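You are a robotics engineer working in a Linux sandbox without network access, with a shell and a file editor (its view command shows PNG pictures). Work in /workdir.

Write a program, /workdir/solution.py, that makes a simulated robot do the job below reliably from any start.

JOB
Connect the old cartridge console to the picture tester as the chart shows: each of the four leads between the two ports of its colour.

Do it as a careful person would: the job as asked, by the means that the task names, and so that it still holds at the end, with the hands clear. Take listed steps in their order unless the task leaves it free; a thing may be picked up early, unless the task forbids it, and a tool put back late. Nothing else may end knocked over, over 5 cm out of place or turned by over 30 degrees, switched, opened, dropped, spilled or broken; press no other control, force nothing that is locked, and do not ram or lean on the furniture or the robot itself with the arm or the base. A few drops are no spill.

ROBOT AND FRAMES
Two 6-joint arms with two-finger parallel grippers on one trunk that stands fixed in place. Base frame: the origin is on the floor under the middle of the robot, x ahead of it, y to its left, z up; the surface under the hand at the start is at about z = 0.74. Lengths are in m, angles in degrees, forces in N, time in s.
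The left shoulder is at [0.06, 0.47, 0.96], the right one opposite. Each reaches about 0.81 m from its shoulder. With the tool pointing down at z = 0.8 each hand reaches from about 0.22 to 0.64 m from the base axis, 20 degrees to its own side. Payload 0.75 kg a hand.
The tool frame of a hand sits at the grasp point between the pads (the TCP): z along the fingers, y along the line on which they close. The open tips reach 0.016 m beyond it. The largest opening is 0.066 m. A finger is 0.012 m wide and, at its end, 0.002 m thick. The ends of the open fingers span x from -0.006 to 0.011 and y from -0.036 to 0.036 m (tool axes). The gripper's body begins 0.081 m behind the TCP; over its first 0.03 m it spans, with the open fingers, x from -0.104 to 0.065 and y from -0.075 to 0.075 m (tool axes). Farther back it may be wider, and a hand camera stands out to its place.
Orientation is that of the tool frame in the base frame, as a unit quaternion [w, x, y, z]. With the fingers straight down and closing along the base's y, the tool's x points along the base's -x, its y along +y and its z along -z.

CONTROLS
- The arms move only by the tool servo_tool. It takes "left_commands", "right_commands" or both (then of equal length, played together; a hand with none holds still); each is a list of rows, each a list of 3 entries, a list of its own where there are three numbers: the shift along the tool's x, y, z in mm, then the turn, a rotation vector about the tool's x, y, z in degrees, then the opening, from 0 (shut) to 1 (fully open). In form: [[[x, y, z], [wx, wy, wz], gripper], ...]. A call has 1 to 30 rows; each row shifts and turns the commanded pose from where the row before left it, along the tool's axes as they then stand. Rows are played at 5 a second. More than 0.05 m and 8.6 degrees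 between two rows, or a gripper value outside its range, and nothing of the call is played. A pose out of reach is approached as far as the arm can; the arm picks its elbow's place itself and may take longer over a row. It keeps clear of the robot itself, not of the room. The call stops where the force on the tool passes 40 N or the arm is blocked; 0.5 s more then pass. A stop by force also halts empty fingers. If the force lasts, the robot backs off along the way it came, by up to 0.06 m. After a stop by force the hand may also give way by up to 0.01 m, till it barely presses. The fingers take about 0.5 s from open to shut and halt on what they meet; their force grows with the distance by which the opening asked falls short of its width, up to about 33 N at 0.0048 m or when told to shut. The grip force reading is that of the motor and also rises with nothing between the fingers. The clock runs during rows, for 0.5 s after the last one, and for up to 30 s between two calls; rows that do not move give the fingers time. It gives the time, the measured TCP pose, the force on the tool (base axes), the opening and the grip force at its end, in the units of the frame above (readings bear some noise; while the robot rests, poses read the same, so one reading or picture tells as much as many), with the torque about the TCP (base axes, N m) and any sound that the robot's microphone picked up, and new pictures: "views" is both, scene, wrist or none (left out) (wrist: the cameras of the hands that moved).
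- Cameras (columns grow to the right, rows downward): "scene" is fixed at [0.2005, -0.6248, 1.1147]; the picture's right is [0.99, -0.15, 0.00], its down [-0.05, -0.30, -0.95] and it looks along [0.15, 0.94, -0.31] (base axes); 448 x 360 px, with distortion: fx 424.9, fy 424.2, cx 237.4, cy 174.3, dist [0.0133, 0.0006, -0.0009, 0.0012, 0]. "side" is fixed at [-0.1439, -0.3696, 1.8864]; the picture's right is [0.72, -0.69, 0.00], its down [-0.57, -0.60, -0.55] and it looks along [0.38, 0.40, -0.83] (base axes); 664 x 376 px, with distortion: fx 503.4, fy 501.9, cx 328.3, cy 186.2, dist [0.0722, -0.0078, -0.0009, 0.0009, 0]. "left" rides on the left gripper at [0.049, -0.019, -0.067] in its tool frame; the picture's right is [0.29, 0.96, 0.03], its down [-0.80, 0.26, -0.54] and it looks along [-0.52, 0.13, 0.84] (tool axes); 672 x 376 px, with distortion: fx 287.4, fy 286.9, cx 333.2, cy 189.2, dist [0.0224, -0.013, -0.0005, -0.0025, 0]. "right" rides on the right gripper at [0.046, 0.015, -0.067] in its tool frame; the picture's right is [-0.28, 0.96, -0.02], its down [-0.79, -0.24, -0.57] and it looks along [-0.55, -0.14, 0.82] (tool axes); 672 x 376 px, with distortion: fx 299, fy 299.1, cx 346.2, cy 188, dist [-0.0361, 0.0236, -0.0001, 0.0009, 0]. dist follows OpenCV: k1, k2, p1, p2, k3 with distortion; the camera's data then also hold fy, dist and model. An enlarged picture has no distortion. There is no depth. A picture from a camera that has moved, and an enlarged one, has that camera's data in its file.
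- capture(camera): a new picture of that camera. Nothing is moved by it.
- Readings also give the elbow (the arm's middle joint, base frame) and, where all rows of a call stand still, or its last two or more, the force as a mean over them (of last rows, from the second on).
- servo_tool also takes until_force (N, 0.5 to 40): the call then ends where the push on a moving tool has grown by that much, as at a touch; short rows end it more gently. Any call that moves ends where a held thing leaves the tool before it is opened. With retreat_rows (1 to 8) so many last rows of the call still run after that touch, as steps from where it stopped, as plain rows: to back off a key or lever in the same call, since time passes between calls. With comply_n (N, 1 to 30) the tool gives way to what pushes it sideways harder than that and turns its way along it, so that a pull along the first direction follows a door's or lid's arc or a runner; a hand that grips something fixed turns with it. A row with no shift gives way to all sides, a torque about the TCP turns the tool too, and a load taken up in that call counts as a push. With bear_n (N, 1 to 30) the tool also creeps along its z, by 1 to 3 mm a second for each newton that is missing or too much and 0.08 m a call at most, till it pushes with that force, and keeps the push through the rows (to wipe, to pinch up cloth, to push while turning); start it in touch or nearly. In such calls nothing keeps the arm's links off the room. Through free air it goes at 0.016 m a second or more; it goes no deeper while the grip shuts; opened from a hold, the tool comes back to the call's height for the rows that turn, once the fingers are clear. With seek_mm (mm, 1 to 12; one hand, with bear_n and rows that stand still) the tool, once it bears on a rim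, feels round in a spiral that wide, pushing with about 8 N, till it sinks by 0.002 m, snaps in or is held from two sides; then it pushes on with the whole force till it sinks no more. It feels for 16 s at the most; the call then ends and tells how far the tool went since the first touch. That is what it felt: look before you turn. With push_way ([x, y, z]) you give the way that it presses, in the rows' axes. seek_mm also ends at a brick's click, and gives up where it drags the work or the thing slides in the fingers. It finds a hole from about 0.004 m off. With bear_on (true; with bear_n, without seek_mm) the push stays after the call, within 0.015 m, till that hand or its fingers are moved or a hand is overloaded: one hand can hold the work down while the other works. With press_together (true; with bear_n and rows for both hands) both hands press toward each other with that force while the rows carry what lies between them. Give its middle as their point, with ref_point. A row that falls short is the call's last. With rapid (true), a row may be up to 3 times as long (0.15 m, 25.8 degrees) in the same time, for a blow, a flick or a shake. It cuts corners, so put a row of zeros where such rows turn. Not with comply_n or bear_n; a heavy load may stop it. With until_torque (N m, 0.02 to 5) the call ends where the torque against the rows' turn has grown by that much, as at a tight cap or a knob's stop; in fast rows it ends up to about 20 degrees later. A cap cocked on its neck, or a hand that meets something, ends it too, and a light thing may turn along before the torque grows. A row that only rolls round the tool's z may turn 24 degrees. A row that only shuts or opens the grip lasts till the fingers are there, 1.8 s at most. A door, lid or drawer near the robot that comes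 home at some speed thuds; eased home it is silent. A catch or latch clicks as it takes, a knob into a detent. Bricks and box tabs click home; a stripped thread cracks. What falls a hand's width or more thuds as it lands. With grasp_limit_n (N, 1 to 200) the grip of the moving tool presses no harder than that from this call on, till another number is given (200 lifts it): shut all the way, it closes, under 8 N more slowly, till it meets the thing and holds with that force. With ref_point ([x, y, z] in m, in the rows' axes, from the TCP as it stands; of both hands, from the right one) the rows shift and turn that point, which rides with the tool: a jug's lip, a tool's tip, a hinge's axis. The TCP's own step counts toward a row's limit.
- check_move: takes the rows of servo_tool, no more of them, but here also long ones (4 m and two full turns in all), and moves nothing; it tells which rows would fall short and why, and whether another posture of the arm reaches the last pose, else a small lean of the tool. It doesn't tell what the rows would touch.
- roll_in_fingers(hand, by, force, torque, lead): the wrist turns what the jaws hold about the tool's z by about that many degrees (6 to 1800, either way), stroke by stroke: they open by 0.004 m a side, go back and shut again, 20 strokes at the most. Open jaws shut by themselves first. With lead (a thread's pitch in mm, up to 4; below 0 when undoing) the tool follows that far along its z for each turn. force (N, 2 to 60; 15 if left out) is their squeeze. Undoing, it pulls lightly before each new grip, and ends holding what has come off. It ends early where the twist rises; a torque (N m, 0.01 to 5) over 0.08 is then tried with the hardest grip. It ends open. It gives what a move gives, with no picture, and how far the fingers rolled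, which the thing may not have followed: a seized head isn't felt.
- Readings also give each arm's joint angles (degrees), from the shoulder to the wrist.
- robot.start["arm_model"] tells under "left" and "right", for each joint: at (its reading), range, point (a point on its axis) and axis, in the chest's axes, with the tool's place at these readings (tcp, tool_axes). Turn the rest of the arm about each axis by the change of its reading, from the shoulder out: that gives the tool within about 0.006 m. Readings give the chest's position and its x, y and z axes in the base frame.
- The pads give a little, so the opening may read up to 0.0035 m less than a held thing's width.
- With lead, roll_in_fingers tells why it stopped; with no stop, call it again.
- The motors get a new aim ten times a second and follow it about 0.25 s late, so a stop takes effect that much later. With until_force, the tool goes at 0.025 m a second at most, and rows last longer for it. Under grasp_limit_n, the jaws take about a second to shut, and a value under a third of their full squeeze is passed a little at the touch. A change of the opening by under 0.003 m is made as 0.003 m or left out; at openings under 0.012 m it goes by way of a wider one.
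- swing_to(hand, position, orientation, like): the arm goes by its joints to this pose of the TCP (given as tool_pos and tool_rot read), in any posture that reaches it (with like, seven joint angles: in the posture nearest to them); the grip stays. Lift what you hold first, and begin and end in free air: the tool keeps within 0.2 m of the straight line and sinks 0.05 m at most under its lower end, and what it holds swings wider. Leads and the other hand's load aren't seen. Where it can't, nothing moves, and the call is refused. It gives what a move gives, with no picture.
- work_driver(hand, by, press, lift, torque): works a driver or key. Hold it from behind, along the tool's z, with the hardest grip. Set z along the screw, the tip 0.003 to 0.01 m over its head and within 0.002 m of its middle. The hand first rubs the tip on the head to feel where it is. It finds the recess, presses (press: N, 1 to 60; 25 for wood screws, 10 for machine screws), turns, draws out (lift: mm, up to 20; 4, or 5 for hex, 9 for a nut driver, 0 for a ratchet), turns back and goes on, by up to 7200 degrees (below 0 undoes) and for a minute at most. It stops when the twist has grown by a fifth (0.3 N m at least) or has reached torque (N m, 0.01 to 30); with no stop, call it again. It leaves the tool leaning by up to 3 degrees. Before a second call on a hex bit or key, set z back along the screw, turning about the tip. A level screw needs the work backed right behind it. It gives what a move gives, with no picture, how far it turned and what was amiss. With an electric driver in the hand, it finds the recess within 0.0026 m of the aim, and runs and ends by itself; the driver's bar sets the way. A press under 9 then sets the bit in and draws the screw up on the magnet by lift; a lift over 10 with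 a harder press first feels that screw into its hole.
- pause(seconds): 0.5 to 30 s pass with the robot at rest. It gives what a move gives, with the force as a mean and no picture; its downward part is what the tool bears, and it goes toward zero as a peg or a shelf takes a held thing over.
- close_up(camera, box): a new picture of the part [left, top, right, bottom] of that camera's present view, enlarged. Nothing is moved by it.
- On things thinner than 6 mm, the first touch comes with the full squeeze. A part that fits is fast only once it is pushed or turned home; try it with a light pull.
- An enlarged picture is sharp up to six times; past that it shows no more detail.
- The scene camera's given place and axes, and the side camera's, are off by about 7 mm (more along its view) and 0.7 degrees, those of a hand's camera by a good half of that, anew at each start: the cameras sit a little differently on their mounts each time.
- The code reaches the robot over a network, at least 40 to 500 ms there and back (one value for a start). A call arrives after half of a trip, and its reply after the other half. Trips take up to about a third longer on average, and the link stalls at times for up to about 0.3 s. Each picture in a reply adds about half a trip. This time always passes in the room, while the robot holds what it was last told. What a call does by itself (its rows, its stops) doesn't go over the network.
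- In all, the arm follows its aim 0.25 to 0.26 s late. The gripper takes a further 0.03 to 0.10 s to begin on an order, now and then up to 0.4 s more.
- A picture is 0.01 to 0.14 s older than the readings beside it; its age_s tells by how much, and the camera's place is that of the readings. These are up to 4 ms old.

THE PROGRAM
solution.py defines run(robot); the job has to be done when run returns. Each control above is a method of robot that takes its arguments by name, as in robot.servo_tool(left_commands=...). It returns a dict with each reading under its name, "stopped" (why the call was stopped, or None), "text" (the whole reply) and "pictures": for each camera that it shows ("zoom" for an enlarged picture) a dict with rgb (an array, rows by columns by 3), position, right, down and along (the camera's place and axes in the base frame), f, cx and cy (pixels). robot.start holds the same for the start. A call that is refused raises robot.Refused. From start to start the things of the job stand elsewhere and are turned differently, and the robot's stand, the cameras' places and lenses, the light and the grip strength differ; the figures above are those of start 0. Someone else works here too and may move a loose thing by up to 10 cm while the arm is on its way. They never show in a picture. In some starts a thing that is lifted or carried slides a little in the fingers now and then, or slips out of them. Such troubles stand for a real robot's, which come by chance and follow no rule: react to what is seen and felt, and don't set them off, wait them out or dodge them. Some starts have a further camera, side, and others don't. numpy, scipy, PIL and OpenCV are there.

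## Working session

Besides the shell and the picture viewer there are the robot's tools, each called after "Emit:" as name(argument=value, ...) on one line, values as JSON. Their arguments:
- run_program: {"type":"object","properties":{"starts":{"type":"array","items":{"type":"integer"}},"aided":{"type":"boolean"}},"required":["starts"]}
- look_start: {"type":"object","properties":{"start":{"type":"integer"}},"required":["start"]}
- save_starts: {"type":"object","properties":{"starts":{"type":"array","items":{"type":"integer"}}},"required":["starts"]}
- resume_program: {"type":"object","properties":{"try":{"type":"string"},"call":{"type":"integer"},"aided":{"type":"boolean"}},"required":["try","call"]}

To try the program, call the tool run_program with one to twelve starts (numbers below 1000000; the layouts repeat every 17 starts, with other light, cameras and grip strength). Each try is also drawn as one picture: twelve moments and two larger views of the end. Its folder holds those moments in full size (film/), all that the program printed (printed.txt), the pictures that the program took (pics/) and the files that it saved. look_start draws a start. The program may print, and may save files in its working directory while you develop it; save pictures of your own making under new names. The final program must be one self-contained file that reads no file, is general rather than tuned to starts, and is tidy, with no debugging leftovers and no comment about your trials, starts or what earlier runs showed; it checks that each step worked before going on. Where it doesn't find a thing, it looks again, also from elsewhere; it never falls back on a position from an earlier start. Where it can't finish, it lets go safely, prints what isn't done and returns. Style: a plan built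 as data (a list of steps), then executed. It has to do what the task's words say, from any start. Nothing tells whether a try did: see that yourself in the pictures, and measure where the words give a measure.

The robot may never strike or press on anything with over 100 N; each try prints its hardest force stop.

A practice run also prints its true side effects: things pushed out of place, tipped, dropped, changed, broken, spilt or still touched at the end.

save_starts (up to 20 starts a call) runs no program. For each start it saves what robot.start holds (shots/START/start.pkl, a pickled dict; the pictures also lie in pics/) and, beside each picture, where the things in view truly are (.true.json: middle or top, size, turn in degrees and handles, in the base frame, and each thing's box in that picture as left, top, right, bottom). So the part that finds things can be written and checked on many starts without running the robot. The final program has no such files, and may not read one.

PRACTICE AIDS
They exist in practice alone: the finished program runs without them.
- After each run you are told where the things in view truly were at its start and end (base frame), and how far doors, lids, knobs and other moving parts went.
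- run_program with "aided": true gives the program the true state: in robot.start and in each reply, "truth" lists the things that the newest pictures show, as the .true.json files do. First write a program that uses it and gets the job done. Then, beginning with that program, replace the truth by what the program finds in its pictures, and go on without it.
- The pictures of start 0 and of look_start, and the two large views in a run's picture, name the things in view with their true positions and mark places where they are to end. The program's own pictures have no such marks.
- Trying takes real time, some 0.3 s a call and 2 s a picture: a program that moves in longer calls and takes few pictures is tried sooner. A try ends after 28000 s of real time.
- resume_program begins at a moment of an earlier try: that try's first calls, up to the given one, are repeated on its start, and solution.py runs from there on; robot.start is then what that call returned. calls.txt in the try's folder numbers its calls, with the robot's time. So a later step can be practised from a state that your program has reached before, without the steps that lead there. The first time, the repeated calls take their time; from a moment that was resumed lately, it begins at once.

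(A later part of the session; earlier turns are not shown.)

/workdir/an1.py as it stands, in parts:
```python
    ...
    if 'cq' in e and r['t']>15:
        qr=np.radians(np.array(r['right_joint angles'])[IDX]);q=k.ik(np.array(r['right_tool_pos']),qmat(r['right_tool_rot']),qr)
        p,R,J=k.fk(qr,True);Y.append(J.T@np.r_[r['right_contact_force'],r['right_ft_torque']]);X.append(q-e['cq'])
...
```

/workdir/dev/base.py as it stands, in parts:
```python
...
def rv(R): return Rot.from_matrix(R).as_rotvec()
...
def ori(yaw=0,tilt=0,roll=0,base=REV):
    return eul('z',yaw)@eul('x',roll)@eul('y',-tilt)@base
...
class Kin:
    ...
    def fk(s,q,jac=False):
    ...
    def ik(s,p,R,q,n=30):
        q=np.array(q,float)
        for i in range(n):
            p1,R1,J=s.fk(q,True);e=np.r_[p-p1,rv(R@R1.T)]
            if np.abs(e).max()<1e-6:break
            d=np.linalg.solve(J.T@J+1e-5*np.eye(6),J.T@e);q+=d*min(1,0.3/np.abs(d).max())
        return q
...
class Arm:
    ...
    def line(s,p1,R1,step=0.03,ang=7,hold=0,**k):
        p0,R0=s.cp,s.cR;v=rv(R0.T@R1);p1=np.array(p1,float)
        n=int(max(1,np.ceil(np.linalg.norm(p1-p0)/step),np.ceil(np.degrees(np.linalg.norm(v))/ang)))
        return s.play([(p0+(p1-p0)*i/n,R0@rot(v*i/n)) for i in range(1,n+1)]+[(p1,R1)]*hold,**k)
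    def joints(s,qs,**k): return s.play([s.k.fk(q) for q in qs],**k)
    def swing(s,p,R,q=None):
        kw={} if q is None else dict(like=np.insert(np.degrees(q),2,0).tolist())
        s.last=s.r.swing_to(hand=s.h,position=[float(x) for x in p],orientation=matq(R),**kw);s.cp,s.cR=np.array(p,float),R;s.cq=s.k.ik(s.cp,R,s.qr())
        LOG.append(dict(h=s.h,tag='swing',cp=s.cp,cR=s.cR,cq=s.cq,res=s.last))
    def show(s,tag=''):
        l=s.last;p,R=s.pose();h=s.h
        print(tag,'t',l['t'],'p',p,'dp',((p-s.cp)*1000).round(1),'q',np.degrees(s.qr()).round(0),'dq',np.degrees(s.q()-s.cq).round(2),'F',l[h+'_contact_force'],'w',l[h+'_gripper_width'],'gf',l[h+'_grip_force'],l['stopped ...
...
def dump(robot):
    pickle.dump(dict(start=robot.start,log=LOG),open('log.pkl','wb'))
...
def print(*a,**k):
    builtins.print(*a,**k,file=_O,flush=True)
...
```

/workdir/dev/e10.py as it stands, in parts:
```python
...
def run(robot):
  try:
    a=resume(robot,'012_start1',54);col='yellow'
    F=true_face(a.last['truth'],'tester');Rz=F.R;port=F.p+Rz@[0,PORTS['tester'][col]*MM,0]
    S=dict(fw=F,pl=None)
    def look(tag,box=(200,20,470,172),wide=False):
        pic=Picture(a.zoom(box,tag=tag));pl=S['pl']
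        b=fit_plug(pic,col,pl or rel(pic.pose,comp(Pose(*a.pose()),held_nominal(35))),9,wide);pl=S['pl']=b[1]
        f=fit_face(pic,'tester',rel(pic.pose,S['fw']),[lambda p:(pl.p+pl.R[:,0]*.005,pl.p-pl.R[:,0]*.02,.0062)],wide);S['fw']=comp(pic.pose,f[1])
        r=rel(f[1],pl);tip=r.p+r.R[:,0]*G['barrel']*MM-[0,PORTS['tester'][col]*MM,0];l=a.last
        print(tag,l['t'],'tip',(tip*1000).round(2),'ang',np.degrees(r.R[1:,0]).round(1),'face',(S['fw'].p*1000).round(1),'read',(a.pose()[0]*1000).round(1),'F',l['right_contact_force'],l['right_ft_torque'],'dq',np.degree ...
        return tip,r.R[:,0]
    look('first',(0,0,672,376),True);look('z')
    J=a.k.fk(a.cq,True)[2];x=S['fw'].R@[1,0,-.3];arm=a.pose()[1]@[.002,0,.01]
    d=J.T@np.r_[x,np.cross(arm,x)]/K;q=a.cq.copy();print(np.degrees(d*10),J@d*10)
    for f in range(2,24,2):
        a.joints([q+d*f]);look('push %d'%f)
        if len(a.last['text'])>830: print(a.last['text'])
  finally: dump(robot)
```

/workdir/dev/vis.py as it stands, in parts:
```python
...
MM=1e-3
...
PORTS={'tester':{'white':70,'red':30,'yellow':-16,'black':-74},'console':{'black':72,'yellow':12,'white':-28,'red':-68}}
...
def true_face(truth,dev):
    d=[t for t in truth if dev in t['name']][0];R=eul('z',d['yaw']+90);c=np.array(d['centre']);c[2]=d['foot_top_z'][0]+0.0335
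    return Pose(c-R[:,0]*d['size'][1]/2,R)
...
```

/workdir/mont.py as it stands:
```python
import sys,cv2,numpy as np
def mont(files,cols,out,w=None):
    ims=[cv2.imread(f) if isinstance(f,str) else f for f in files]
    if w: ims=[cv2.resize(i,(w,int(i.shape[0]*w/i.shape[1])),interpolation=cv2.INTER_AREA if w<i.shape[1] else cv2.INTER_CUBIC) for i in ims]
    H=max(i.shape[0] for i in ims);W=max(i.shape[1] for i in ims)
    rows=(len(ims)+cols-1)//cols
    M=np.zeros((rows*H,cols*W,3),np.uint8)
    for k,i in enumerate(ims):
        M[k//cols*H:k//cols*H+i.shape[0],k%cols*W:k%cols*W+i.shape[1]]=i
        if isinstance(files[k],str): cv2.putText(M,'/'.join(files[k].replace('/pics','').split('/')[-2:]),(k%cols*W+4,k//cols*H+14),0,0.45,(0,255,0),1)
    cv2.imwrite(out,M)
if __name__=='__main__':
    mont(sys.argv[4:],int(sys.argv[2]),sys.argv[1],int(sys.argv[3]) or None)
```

```bash
cd /workdir && cat runs/014_start1/out.txt | grep -v '^left_\|^right_\|^chest' | cut -c1-330 | head -50
```

```text
first 60.6 tip [ 0.57  0.95 -3.56] ang [ 0.5 -1.2] face [485.2 -65.5 778.7] read [454.8 -81.4 791.9] F [-3.6, -3.4, 1.2] [0.07, -0.04, 0.05] dq [ 0.5 -0.6  1.1 -0.5 -0.5  1. ] true [-24.   2.   3.] 0.71 1.0
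z 60.6 tip [ 0.12  0.11 -0.11] ang [-0.2 -0. ] face [485.2 -65.4 778.3] read [454.8 -81.4 791.9] F [-3.6, -3.4, 1.2] [0.07, -0.04, 0.05] dq [ 0.5 -0.6  1.1 -0.5 -0.5  1. ] true [-24.   2.   3.] 0.86 1.0
[-2.9376  0.1441 -0.521  -0.69   -0.1029  0.0104] [ 0.0227 -0.018   0.0022  0.0012 -0.0116 -0.0429]
push 2 62.9 tip [ 0.81  0.4  -0.29] ang [-0.2 -0. ] face [485.1 -65.3 778.4] read [455.5 -81.  791.6] F [-4.7, -3.8, 1.9] [0.03, -0.02, 0.03] dq [ 1.  -0.4  0.7  0.1 -0.2  0.4] true [-23.   2.   3.] 0.84 1.0
push 4 64.0 tip [ 1.23  0.28 -0.08] ang [-0.1  0.3] face [485.3 -65.3 778.2] read [455.9 -81.1 791.6] F [-5.9, -3.1, 0.2] [0.06, 0.08, 0.03] dq [ 1.6 -0.5  0.8  0.2 -0.2  0.2] true [-23.   2.   3.] 0.84 1.0
push 6 65.0 tip [ 1.39  0.29 -0.08] ang [-0.1  0.3] face [485.3 -65.3 778.2] read [456.  -81.  791.6] F [-8.3, -1.6, 0.7] [0.0, 0.03, 0.07] dq [ 2.1 -0.5  0.9  0.4 -0.2  0.2] true [-22.   2.   3.] 0.84 1.0
push 8 66.2 tip [ 1.54  0.26 -0.18] ang [-0.1  0.2] face [485.1 -65.3 778.1] read [455.9 -81.3 791.6] F [-9.1, -2.1, 1.9] [-0.12, 0.01, 0.02] dq [ 2.7 -0.6  1.1  0.5 -0.2  0.1] true [-22.   2.   2.] 0.83 1.0
push 10 67.4 tip [ 1.82  0.19 -0.36] ang [-0.   0.3] face [485.1 -65.2 778. ] read [456.1 -81.1 791.5] F [-10.2, -4.2, 2.7] [0.07, -0.02, 0.07] dq [ 3.3 -0.5  1.1  0.6 -0.2  0.5] true [-22.   2.   2.] 0.83 1.0
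push 12 68.5 tip [ 2.33  0.08 -0.55] ang [0.1 0.3] face [484.9 -65.3 777.9] read [456.6 -81.3 790.9] F [-11.8, -0.9, 1.3] [0.01, 0.18, 0.06] dq [ 3.8 -0.5  1.3  0.4 -0.3  0.3] true [-22.   2.   2.] 0.85 1.0
push 14 69.5 tip [ 2.68  0.18 -0.64] ang [0.1 0.2] face [485.  -65.1 778.2] read [456.9 -81.2 790.8] F [-12.8, -0.4, -0.6] [-0.09, 0.13, 0.01] dq [ 4.4 -0.5  1.3  0.6 -0.3  0.4] true [-21.   2.   2.] 0.83 1.0
push 16 70.6 tip [ 3.07  0.18 -0.63] ang [0.  0.4] face [485.  -65.2 778.2] read [457.6 -80.9 791.2] F [-15.5, -2.2, 2.3] [0.03, 0.1, 0.11] dq [ 4.9 -0.5  1.3  0.9 -0.3  0.3] true [-21.   2.   2.] 0.81 1.0
push 18 71.6 tip [ 3.48  0.16 -0.58] ang [-0.   0.4] face [485.2 -64.9 777.8] read [458.  -80.8 791.2] F [-16.9, -3.2, 3.0] [0.09, 0.04, 0.12] dq [ 5.5 -0.4  1.2  1.1 -0.1  0.2] true [-20.   2.   2.] 0.83 1.0
push 20 72.7 tip [ 3.76  0.17 -0.51] ang [0.2 0.5] face [485.1 -65.  777.7] read [458.  -81.  791.1] F [-18.5, -1.9, 2.4] [0.01, 0.08, 0.11] dq [ 6.1 -0.5  1.4  1.2 -0.2 -0. ] true [-20.   2.   2.] 0.83 1.0
push 22 73.9 tip [ 4.95  0.12 -0.28] ang [-0.   0.8] face [484.9 -64.9 777.9] read [459.  -80.7 790.7] F [-17.0, 1.9, 0.0] [-0.01, 0.24, 0.0] dq [ 6.6 -0.4  1.3  1.1 -0.3  0.2] true [-19.   2.   2.] 0.85 1.0
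```

```bash
cd /workdir && python3 - <<'E'
s=open('dev/e10.py').read()
s=s.replace("for f in range(2,24,2):\n        a.joints([q+d*f]);","for f in [4,8,12,16,16,16,16,16,16,16,16,16,18,20,22,24,26,28,14,0,-4,-8,-12,-16,-20,-24]:\n        a.joints([q+d*f]*(10 if f==16 else 1));")
open('dev/e10.py','w').write(s)
E
cat dev/base.py dev/vis.py dev/e10.py > solution.py
```

```text
(no output)
```

Emit:
resume_program(try="012_start1", call=54, aided=true)

```text
start 1: the program ran to its end; ended at 107 s after 54 calls; force stops 0; side effects: av video tester plug is still touched; picture: runs/015_start1/film.png
truly, at the start (base frame, m): red lead middle [0.337, 0.176, 0.748]; red plug middle [0.361, 0.457, 0.75], turned -6.0 degrees; red plug middle [0.308, -0.104, 0.75], turned -5.0 degrees; black lead middle [0.334, 0.035, 0.748]; black plug middle [0.38, 0.313, 0.75], turned -19.0 degrees; black plug middle [0.307, -0.247, 0.75], turned -5.0 degrees; yellow lead middle [0.406, 0.172, 0.747]; yellow plug middle [0.426, 0.455, 0.75], turned -4.0 degrees; yellow plug middle [0.387, -0.111, 0.75], turned -4.0 degrees; white lead middle [0.454, 0.149, 0.747]; white plug middle [0.485, 0.431, 0.75], turned -6.0 degrees; white plug middle [0.423, -0.133, 0.75], turned -6.0 degrees; picture tester middle [0.535, -0.07, 0.786], turned -89.0 degrees; old cartridge console middle [0.546, 0.247, 0.791], turned -87.0 degrees
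truly, at the end (base frame, m): red lead middle [0.337, 0.176, 0.748]; red plug middle [0.361, 0.457, 0.75], turned -6.0 degrees; red plug middle [0.308, -0.104, 0.75], turned -5.0 degrees; black lead middle [0.334, 0.035, 0.748]; black plug middle [0.38, 0.313, 0.75], turned -19.0 degrees; black plug middle [0.307, -0.247, 0.75], turned -5.0 degrees; yellow lead middle [0.4, 0.159, 0.75]; yellow plug middle [0.425, 0.432, 0.75], turned -4.0 degrees; yellow plug middle [0.409, -0.045, 0.774], turned 89.0 degrees; white lead middle [0.454, 0.149, 0.747]; white plug middle [0.485, 0.431, 0.75], turned -6.0 degrees; white plug middle [0.423, -0.133, 0.75], turned -6.0 degrees; picture tester middle [0.541, -0.074, 0.786], turned -87.0 degrees; old cartridge console middle [0.546, 0.247, 0.791], turned -87.0 degrees; wiring chart middle [0.728, 0.09, 0.888], turned -92.0 degrees; video board leaflet middle [0.593, -0.136, 0.536], turned -2.0 degrees
```

```bash
cd /workdir && cat runs/015_start1/out.txt | grep -v '^left_\|^right_\|^chest\|allow\|^t:' | cut -c1-330 | sed 's/dq \[[^]]*\]//' | head -50
```

```text
first 60.6 tip [ 0.57  0.95 -3.57] ang [ 0.5 -1.2] face [485.2 -65.5 778.7] read [454.8 -81.4 791.9] F [-3.6, -3.4, 1.2] [0.07, -0.04, 0.05]  true [-24.   2.   3.] 0.71 1.0
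z 60.6 tip [ 0.12  0.11 -0.11] ang [-0.2 -0. ] face [485.2 -65.4 778.3] read [454.8 -81.4 791.9] F [-3.6, -3.4, 1.2] [0.07, -0.04, 0.05]  true [-24.   2.   3.] 0.86 1.0
[-2.9372  0.1446 -0.5208 -0.6898 -0.103   0.0104] [ 0.0227 -0.018   0.0022  0.0012 -0.0116 -0.0429]
push 4 63.1 tip [ 0.79  0.18 -0.13] ang [-0.  0.] face [485.1 -65.3 778.4] read [455.4 -81.2 791.7] F [-5.5, -3.1, 1.0] [0.04, 0.04, 0.05]  true [-23.   2.   3.] 0.85 1.0
push 8 64.2 tip [ 1.29 -0.07 -0.02] ang [-0.2 -0. ] face [485.  -65.3 778.1] read [455.9 -81.3 791.7] F [-8.5, -3.9, 0.3] [0.03, 0.02, 0.08]  true [-23.   2.   3.] 0.83 1.0
push 12 65.2 tip [ 1.64 -0.02 -0.27] ang [-0.   0.4] face [485.  -65.  778.1] read [456.2 -81.4 791.2] F [-12.7, -0.6, 2.1] [-0.05, 0.11, -0.03]  true [-22.   2.   2.] 0.85 1.0
push 16 68.0 tip [ 2.8   0.13 -0.47] ang [-0.   0.1] face [485.1 -64.9 777.5] read [457.1 -81.  791.2] F [-14.9, -1.7, 0.2] [0.0, 0.12, 0.14]  true [-21.   2.   2.] 0.83 1.0
push 16 70.9 tip [ 2.83  0.13 -0.44] ang [-0.   0.2] face [485.1 -64.9 777.5] read [457.1 -81.  791.2] F [-15.1, -2.2, -0.2] [0.03, 0.09, 0.15]  true [-21.   2.   2.] 0.85 1.0
push 16 73.8 tip [ 2.87  0.14 -0.53] ang [0.  0.2] face [485.  -64.9 777.6] read [457.1 -81.  791.2] F [-15.6, -1.7, 1.1] [0.06, 0.07, 0.14]  true [-21.   2.   2.] 0.83 1.0
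push 16 76.6 tip [ 2.9   0.15 -0.56] ang [0.1 0.2] face [485.1 -65.  777.6] read [457.2 -81.  791.2] F [-14.4, -1.9, 0.2] [0.03, 0.09, 0.16]  true [-21.   2.   2.] 0.83 1.0
push 16 79.5 tip [ 2.89  0.14 -0.56] ang [ 0.1 -0.1] face [485.1 -65.  777.6] read [457.2 -81.1 791.2] F [-14.4, -1.7, 0.3] [0.03, 0.09, 0.2]  true [-21.   2.   2.] 0.83 1.0
push 16 82.3 tip [ 2.92  0.16 -0.59] ang [ 0.2 -0. ] face [485.  -65.  777.7] read [457.2 -81.1 791.2] F [-13.6, -2.2, 0.3] [0.03, 0.11, 0.13]  true [-21.   2.   2.] 0.81 1.0
push 16 85.2 tip [ 2.94  0.14 -0.47] ang [0.1 0.2] face [485.1 -65.  777.6] read [457.3 -81.1 791.2] F [-13.9, -1.3, 0.7] [0.06, 0.12, 0.12]  true [-21.   2.   2.] 0.81 1.0
push 16 88.2 tip [ 2.97  0.15 -0.55] ang [0.1 0.1] face [485.1 -65.  777.6] read [457.3 -81.1 791.2] F [-14.8, -1.8, 0.9] [0.09, 0.11, 0.12]  true [-21.   2.   2.] 0.83 1.0
push 16 91.1 tip [ 3.    0.18 -0.64] ang [0.2 0. ] face [485.1 -65.  777.7] read [457.3 -81.1 791.2] F [-14.7, -0.9, 0.8] [0.06, 0.11, 0.13]  true [-21.   2.   2.] 0.83 1.0
push 18 92.1 tip [ 3.44  0.18 -0.67] ang [0.2 0.1] face [485.1 -65.3 778. ] read [458.  -80.9 790.9] F [-17.1, -2.5, 2.0] [0.05, 0.04, 0.17]  true [-20.   2.   2.] 0.85 1.0
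push 20 93.3 tip [ 4.1  0.1 -0.4] ang [-0.2  0.4] face [484.8 -65.2 777.7] read [458.5 -80.8 790.8] F [-17.9, 1.7, 1.4] [-0.09, 0.24, 0.0]  true [-20.   2.   2.] 0.82 1.0
push 22 94.6 tip [ 5.5   0.14 -0.38] ang [0.1 0.4] face [484.9 -65.2 777.8] read [459.6 -81.  791.1] F [-17.1, 1.7, -0.5] [-0.03, 0.24, 0.02]  true [-18.   2.   2.] 0.81 1.0
EXTRA {'heard': 'snap'}
push 24 95.6 tip [ 6.61  0.1  -0.25] ang [-0.   0.9] face [485.  -65.8 777.7] read [460.9 -81.1 790.9] F [-17.1, 3.2, -0.2] [0.04, 0.22, 0.12]  true [-17.   2.   2.] 0.81 1.0
push 26 96.9 tip [15.94 -3.64 -0.81] ang [ 0.8 -1.1] face [483.7 -67.8 777.3] read [468.6 -86.6 791. ] F [-14.5, 2.8, -0.1] [0.01, 0.11, 0.21]  true [-10.  -4.   2.] 0.03 0.88
push 28 97.9 tip [19.35 16.82 -9.33] ang [3.4 0.7] face [481.6 -87.1 787.3] read [468.7 -86.7 791. ] F [-18.2, 1.2, 1.5] [0.08, 0.12, 0.25]  true [-10.  -4.   2.] 0.01 0.89
push 14 99.1 tip [18.46 13.88 -4.99] ang [2.9 0.9] face [482.5 -85.  783.3] read [468.7 -87.1 791.2] F [-3.1, 5.7, -5.2] [0.18, 0.23, 0.29]  true [-10.  -4.   2.] 0.02 0.89
push 0 100.2 tip [18.18 10.39 -0.24] ang [ 3.8 -0.1] face [482.8 -81.7 778.1] read [468.5 -87.4 791.4] F [12.4, 6.4, -5.2] [0.17, 0.02, 0.22]  true [-10.  -4.   2.] 0.01 0.89
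push -4 101.3 tip [18.79 15.96  1.66] ang [5.5 0.4] face [482.3 -86.9 776.6] read [468.4 -87.6 791.4] F [13.5, 7.4, -3.4] [-0.02, 0.04, 0.06]  true [-10.  -4.   2.] 0.01 0.89
push -8 102.4 tip [16.77 18.84  2.72] ang [5.4 0.8] face [484.5 -90.  775.9] read [468.4 -87.7 791.4] F [15.9, 6.0, -2.1] [0.11, -0.17, 0.14]  true [-10.  -4.   2.] 0.01 0.88
push -12 103.4 tip [16.33 20.76  2.83] ang [5.  0.9] face [482.3 -92.2 775.9] read [467.2 -87.5 791.4] F [17.5, 4.4, -1.7] [0.11, -0.11, 0.03]  true [-11.  -4.   2.] 0.05 1.0
EXTRA {'heard': 'pop'}
push -16 104.5 tip [-17.3   66.51 -17.88] ang [10.3 -2.2] face [ 469.3 -103.7  794.8] read [443.5 -73.  788.3] F [1.0, 1.2, -0.6] [0.07, -0.03, 0.09]  true [-35.  13.  -1.] 0.35 1.0
push -20 105.5 tip [-28.15  72.9  -19.4 ] ang [11.3 -2.4] face [ 469.3 -103.7  794.8] read [413.  -49.  785.8] F [1.2, 2.1, -1.1] [-0.05, -0.02, -0.03]  true [-65.  37.  -3.] 0.0 1.0
push -24 106.6 tip [-38.13  79.8  -18.91] ang [12.8 -2.5] face [ 469.3 -103.7  794.8] read [403.3 -42.6 785.5] F [1.2, 0.9, -0.5] [0.06, -0.05, 0.05]  true [-74.  43.  -4.] 0.0 1.0
```

```bash
cd /workdir && cat > an7.py <<'E'
__name__='__main__'
exec(open('dev/base.py').read().split('import builtins')[0]);exec(open('dev/vis.py').read())
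import json,glob
def truth(s):
    T={}
    for f in glob.glob(f'shots/{s}/pics/*.true.json'):
        d=json.load(open(f));d=d if isinstance(d,list) else d.get('things',d)
        for t in d: T[t['name'],tuple(t['centre'])]=t
    return list(T.values())
for s in range(17):
    T=truth(s);o=f'{s:2d} '
    for dev,sy in(('tester',-.47),('console',.47)):
        F=true_face(T,dev);P=[F.p+F.R[:,1]*u*MM for u in PORTS[dev].values()]
        W=[np.linalg.norm(p-F.R[:,0]*.145+[0,0,.175]-[.06,sy,.96]) for p in P]
        o+=f"| {F.p[0]:.2f} {F.p[1]:5.2f} {np.degrees(rv(F.R)[2]):3.0f} minx {min(p[0] for p in P):.3f} w {min(W):.2f}-{max(W):.2f} "
    o+='|'
    for c in('red','black','yellow','white'):
        o+=' '+c[0]+' '.join(f"{t['centre'][0]*100:.0f},{t['centre'][1]*100:.0f}" for t in sorted([t for t in T if t['name']==c+' plug'],key=lambda t:t['centre'][1]))
    print(o)
print(np.array(pickle.load(open('shots/0/start.pkl','rb'))['arm_model']['right']['range']).tolist())
E
python3 an7.py; python3 mont.py v/a.png 3 500 shots/{3,9,13}/pics/000_side.png shots/{3,9,13}/pics/000_scene.png 2>&1 | tail -1; ls shots/*/pics/*side.png
```

```text
 0 | 0.41 -0.02   7 minx 0.405 w 0.42-0.55 | 0.41  0.31   8 minx 0.404 w 0.23-0.33 | r26,-13 26,44 b30,-6 34,49 y33,-13 33,44 w37,-10 39,47
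 1 | 0.48 -0.07   1 minx 0.482 w 0.43-0.54 | 0.49  0.24   3 minx 0.491 w 0.33-0.42 | r31,-10 36,46 b31,-25 38,31 y39,-11 43,46 w42,-13 48,43
 2 | 0.45 -0.23 -21 minx 0.424 w 0.32-0.46 | 0.47  0.02 -18 minx 0.454 w 0.45-0.54 | r28,-30 39,26 b35,-43 36,14 y30,-42 41,13 w32,-36 44,20
 3 | 0.40 -0.20   7 minx 0.387 w 0.27-0.37 | 0.41  0.05  -2 minx 0.406 w 0.40-0.52 | r22,-32 26,25 b28,-31 30,26 y36,-39 31,18 w33,-28 39,27
 4 | 0.47 -0.10  13 minx 0.456 w 0.39-0.48 | 0.47  0.17   1 minx 0.469 w 0.35-0.45 | r31,-27 28,30 b35,-20 35,36 y34,-32 36,24 w48,-29 41,27
 5 | 0.44 -0.14   0 minx 0.444 w 0.35-0.47 | 0.43  0.12  -6 minx 0.419 w 0.35-0.45 | r26,-30 25,27 b34,-37 29,20 y35,-25 32,32 w40,-25 39,32
 6 | 0.49 -0.02   6 minx 0.478 w 0.46-0.58 | 0.44  0.29   5 minx 0.435 w 0.26-0.36 | r32,-18 27,38 b35,-25 32,31 y41,-16 36,41 w44,-16 39,40
 7 | 0.45 -0.12   3 minx 0.445 w 0.37-0.48 | 0.46  0.16   3 minx 0.457 w 0.35-0.47 | r28,-22 26,34 b42,-34 32,22 y36,-21 44,34 w44,-27 37,28
 8 | 0.47 -0.03  -9 minx 0.454 w 0.46-0.60 | 0.47  0.23 -11 minx 0.456 w 0.31-0.37 | r28,-21 31,36 b32,-14 32,42 y36,-10 43,46 w41,-20 40,36
 9 | 0.38 -0.16  -5 minx 0.376 w 0.30-0.43 | 0.42  0.12  -5 minx 0.409 w 0.35-0.46 | r19,-33 25,23 b25,-32 30,25 y28,-32 33,25 w35,-38 39,19
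10 | 0.43 -0.04  -7 minx 0.425 w 0.43-0.57 | 0.47  0.24   1 minx 0.466 w 0.31-0.40 | r28,-12 40,44 b30,-19 34,37 y34,-20 39,37 w37,-22 43,35
11 | 0.46 -0.12  23 minx 0.433 w 0.37-0.43 | 0.47  0.18  -5 minx 0.461 w 0.34-0.43 | r32,-26 31,31 b28,-16 37,40 y37,-25 39,30 w37,-13 47,43
12 | 0.46 -0.04   4 minx 0.451 w 0.43-0.55 | 0.44  0.20   9 minx 0.424 w 0.32-0.44 | r28,-21 25,35 b32,-18 28,38 y42,-29 34,27 w44,-21 42,35
13 | 0.39 -0.14  -9 minx 0.380 w 0.33-0.46 | 0.42  0.14 -23 minx 0.394 w 0.33-0.39 | r23,-32 26,24 b27,-21 33,34 y28,-32 39,21 w34,-25 38,31
14 | 0.43 -0.06   0 minx 0.434 w 0.41-0.53 | 0.46  0.21   9 minx 0.452 w 0.33-0.45 | r35,-28 29,28 b31,-21 35,35 y36,-22 38,35 w38,-22 42,35
15 | 0.45 -0.07   4 minx 0.442 w 0.40-0.52 | 0.44  0.22 -10 minx 0.424 w 0.29-0.37 | r27,-24 27,32 b32,-26 31,31 y36,-25 35,32 w45,-24 39,32
16 | 0.44 -0.14   0 minx 0.438 w 0.34-0.46 | 0.42  0.16   7 minx 0.410 w 0.33-0.45 | r28,-26 24,30 b32,-31 29,26 y36,-27 32,30 w40,-25 38,32
[[-175.0, 175.0], [-104.0, 70.0], [0.0, 0.0], [2.0, 178.0], [-175.0, 175.0], [-105.0, 126.0], [-175.0, 175.0]]
shots/0/pics/000_side.png
shots/1/pics/000_side.png
shots/10/pics/000_side.png
shots/11/pics/000_side.png
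shots/12/pics/000_side.png
shots/13/pics/000_side.png
shots/14/pics/000_side.png
shots/15/pics/000_side.png
shots/16/pics/000_side.png
shots/17/pics/000_side.png
shots/2/pics/000_side.png
shots/20/pics/000_side.png
shots/26/pics/000_side.png
shots/3/pics/000_side.png
shots/30/pics/000_side.png
shots/4/pics/000_side.png
shots/43/pics/000_side.png
shots/47/pics/000_side.png
shots/5/pics/000_side.png
shots/6/pics/000_side.png
shots/60/pics/000_side.png
shots/7/pics/000_side.png
shots/8/pics/000_side.png
shots/9/pics/000_side.png
shots/900011/pics/000_side.png
```

View /workdir/v/a.png

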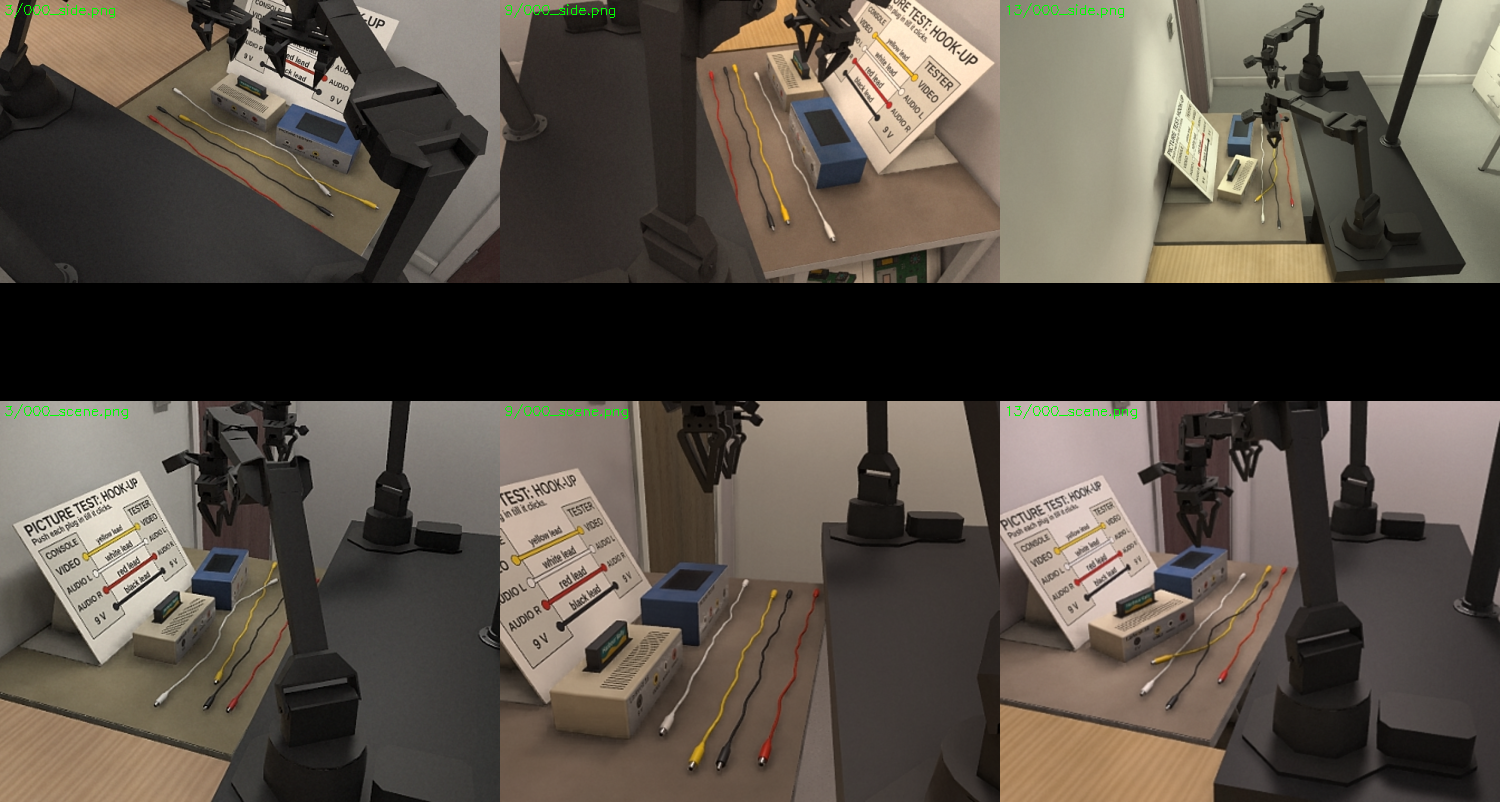

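```bash
cd /workdir && cat > dev/e11.py <<'E'
def run(robot):
  try:
    a=Arm(robot,'right');a.g=1
    p=np.array([.42,-.15,.80]);R=ori(0,35);q=a.k.ik(p,R,np.radians([50,35,95,-45,35,-95]))
    a.swing(p+[0,0,.1],R,q);a.show('swing');a.line(a.cp,a.cR);a.show('hold');a.line(p,R);a.show('down')
    for j,(st,n) in enumerate(((.05,16),(.12,20),(.12,18),(.1,14),(.1,14))):
        for sg in (1,-1,1):
            for i in range(n):
                q=a.cq.copy();q[j]+=np.radians(st*sg);a.joints([q],tag=f'j{j}')
  finally: dump(robot)
E
cat dev/base.py dev/vis.py dev/e11.py > solution.py
```

```text
(no output)
```

Emit:
run_program(starts=[1], aided=true)

```text
start 1: the program ran to its end; ended at 205 s after 249 calls; force stops 0; side effects: none; picture: runs/016_start1/film.png
truly, at the start (base frame, m): red lead middle [0.337, 0.176, 0.748]; red plug middle [0.361, 0.457, 0.75], turned -6.0 degrees; red plug middle [0.308, -0.104, 0.75], turned -5.0 degrees; black lead middle [0.334, 0.035, 0.748]; black plug middle [0.38, 0.313, 0.75], turned -19.0 degrees; black plug middle [0.307, -0.247, 0.75], turned -5.0 degrees; yellow lead middle [0.406, 0.172, 0.747]; yellow plug middle [0.426, 0.455, 0.75], turned -4.0 degrees; yellow plug middle [0.387, -0.111, 0.75], turned -4.0 degrees; white lead middle [0.454, 0.149, 0.747]; white plug middle [0.485, 0.431, 0.75], turned -6.0 degrees; white plug middle [0.423, -0.133, 0.75], turned -6.0 degrees; picture tester middle [0.535, -0.07, 0.786], turned -89.0 degrees; old cartridge console middle [0.546, 0.247, 0.791], turned -87.0 degrees
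truly, at the end (base frame, m): red lead middle [0.337, 0.176, 0.748]; red plug middle [0.361, 0.457, 0.75], turned -6.0 degrees; red plug middle [0.308, -0.104, 0.75], turned -5.0 degrees; black lead middle [0.334, 0.035, 0.748]; black plug middle [0.38, 0.313, 0.75], turned -19.0 degrees; black plug middle [0.307, -0.247, 0.75], turned -5.0 degrees; yellow lead middle [0.406, 0.172, 0.747]; yellow plug middle [0.426, 0.455, 0.75], turned -4.0 degrees; yellow plug middle [0.387, -0.111, 0.75], turned -4.0 degrees; white lead middle [0.454, 0.149, 0.747]; white plug middle [0.485, 0.431, 0.75], turned -6.0 degrees; white plug middle [0.423, -0.133, 0.75], turned -6.0 degrees; picture tester middle [0.535, -0.07, 0.786], turned -89.0 degrees; video board leaflet middle [0.593, -0.136, 0.536], turned -2.0 degrees; old cartridge console middle [0.546, 0.247, 0.791], turned -87.0 degrees; wiring chart middle [0.728, 0.09, 0.888], turned -92.0 degrees
```

```bash
cd /workdir && cat runs/016_start1/out.txt | cut -c1-250; cat > an8.py <<'E'
__name__='__main__'
exec(open('dev/base.py').read().split('import builtins')[0])
D=pickle.load(open('/workdir/runs/016_start1/log.pkl','rb'));k=Kin(D['start'],'right');L=D['log']
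im=np.full((700,1500,3),255,np.uint8)
for j in range(5):
    l=[x for x in L if x['tag']==f'j{j}'];J=k.fk(l[0]['cq'],True)[2][:3,j];u=J/np.linalg.norm(J)
    P=np.array([x['res']['right_tool_pos'] for x in l]);P-=P[0];C=np.array([x['cq'][j] for x in l]);C=(C-C[0])*np.linalg.norm(J)*1000;Y=P@u*1000
    off=np.linalg.norm(P-np.outer(P@u,u),axis=1)*1000
    s=300/(np.ptp(C)+1e-9);print(j,'lever',np.linalg.norm(J).round(3),'range',np.ptp(C).round(1),'off',off.max().round(2))
    Q=np.c_[j%3*500+60+(C-C.min())*s,j//3*350+300-(Y-Y.min())*s].astype(np.int32)
    cv2.polylines(im,[Q],False,(200,0,0))
    for p in Q: cv2.circle(im,tuple(int(x) for x in p),2,(0,0,255),-1)
    cv2.putText(im,f'j{j} cmd range {np.ptp(C):.1f} mm',(j%3*500,j//3*350+20),0,.5,0)
cv2.imwrite('v/a.png',im)
E
python3 an8.py
```

```text
swing t 2.8 p [ 0.4175 -0.1512  0.8865] dp [ -2.5  -1.2 -13.5] q [ 53.  20. 104. -42.  43. -99.] dq [ 0.17  1.69 -0.22  0.46  0.53  0.17] F [2.4, 4.1, -1.1] w 0.066 gf 0.1 
hold t 3.5 p [ 0.4173 -0.1512  0.8865] dp [ -2.7  -1.2 -13.5] q [ 53.  20. 104. -42.  43. -99.] dq [ 0.18  1.66 -0.16  0.45  0.49  0.09] F [2.6, 3.2, -0.7] w 0.066 gf 0.1 
down t 5.0 p [ 0.418  -0.1511  0.7979] dp [-2.  -1.1 -2.1] q [ 53.  31. 108. -58.  33. -80.] dq [0.19 0.2  0.02 0.49 0.47 0.04] F [0.7, 0.9, 0.2] w 0.066 gf 0.1 
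0 lever 0.482 range 6.7 off 1.94
1 lever 0.499 range 20.9 off 1.29
2 lever 0.472 range 17.8 off 1.11
3 lever 0.107 range 2.6 off 0.97
4 lever 0.2 range 4.9 off 1.93
```

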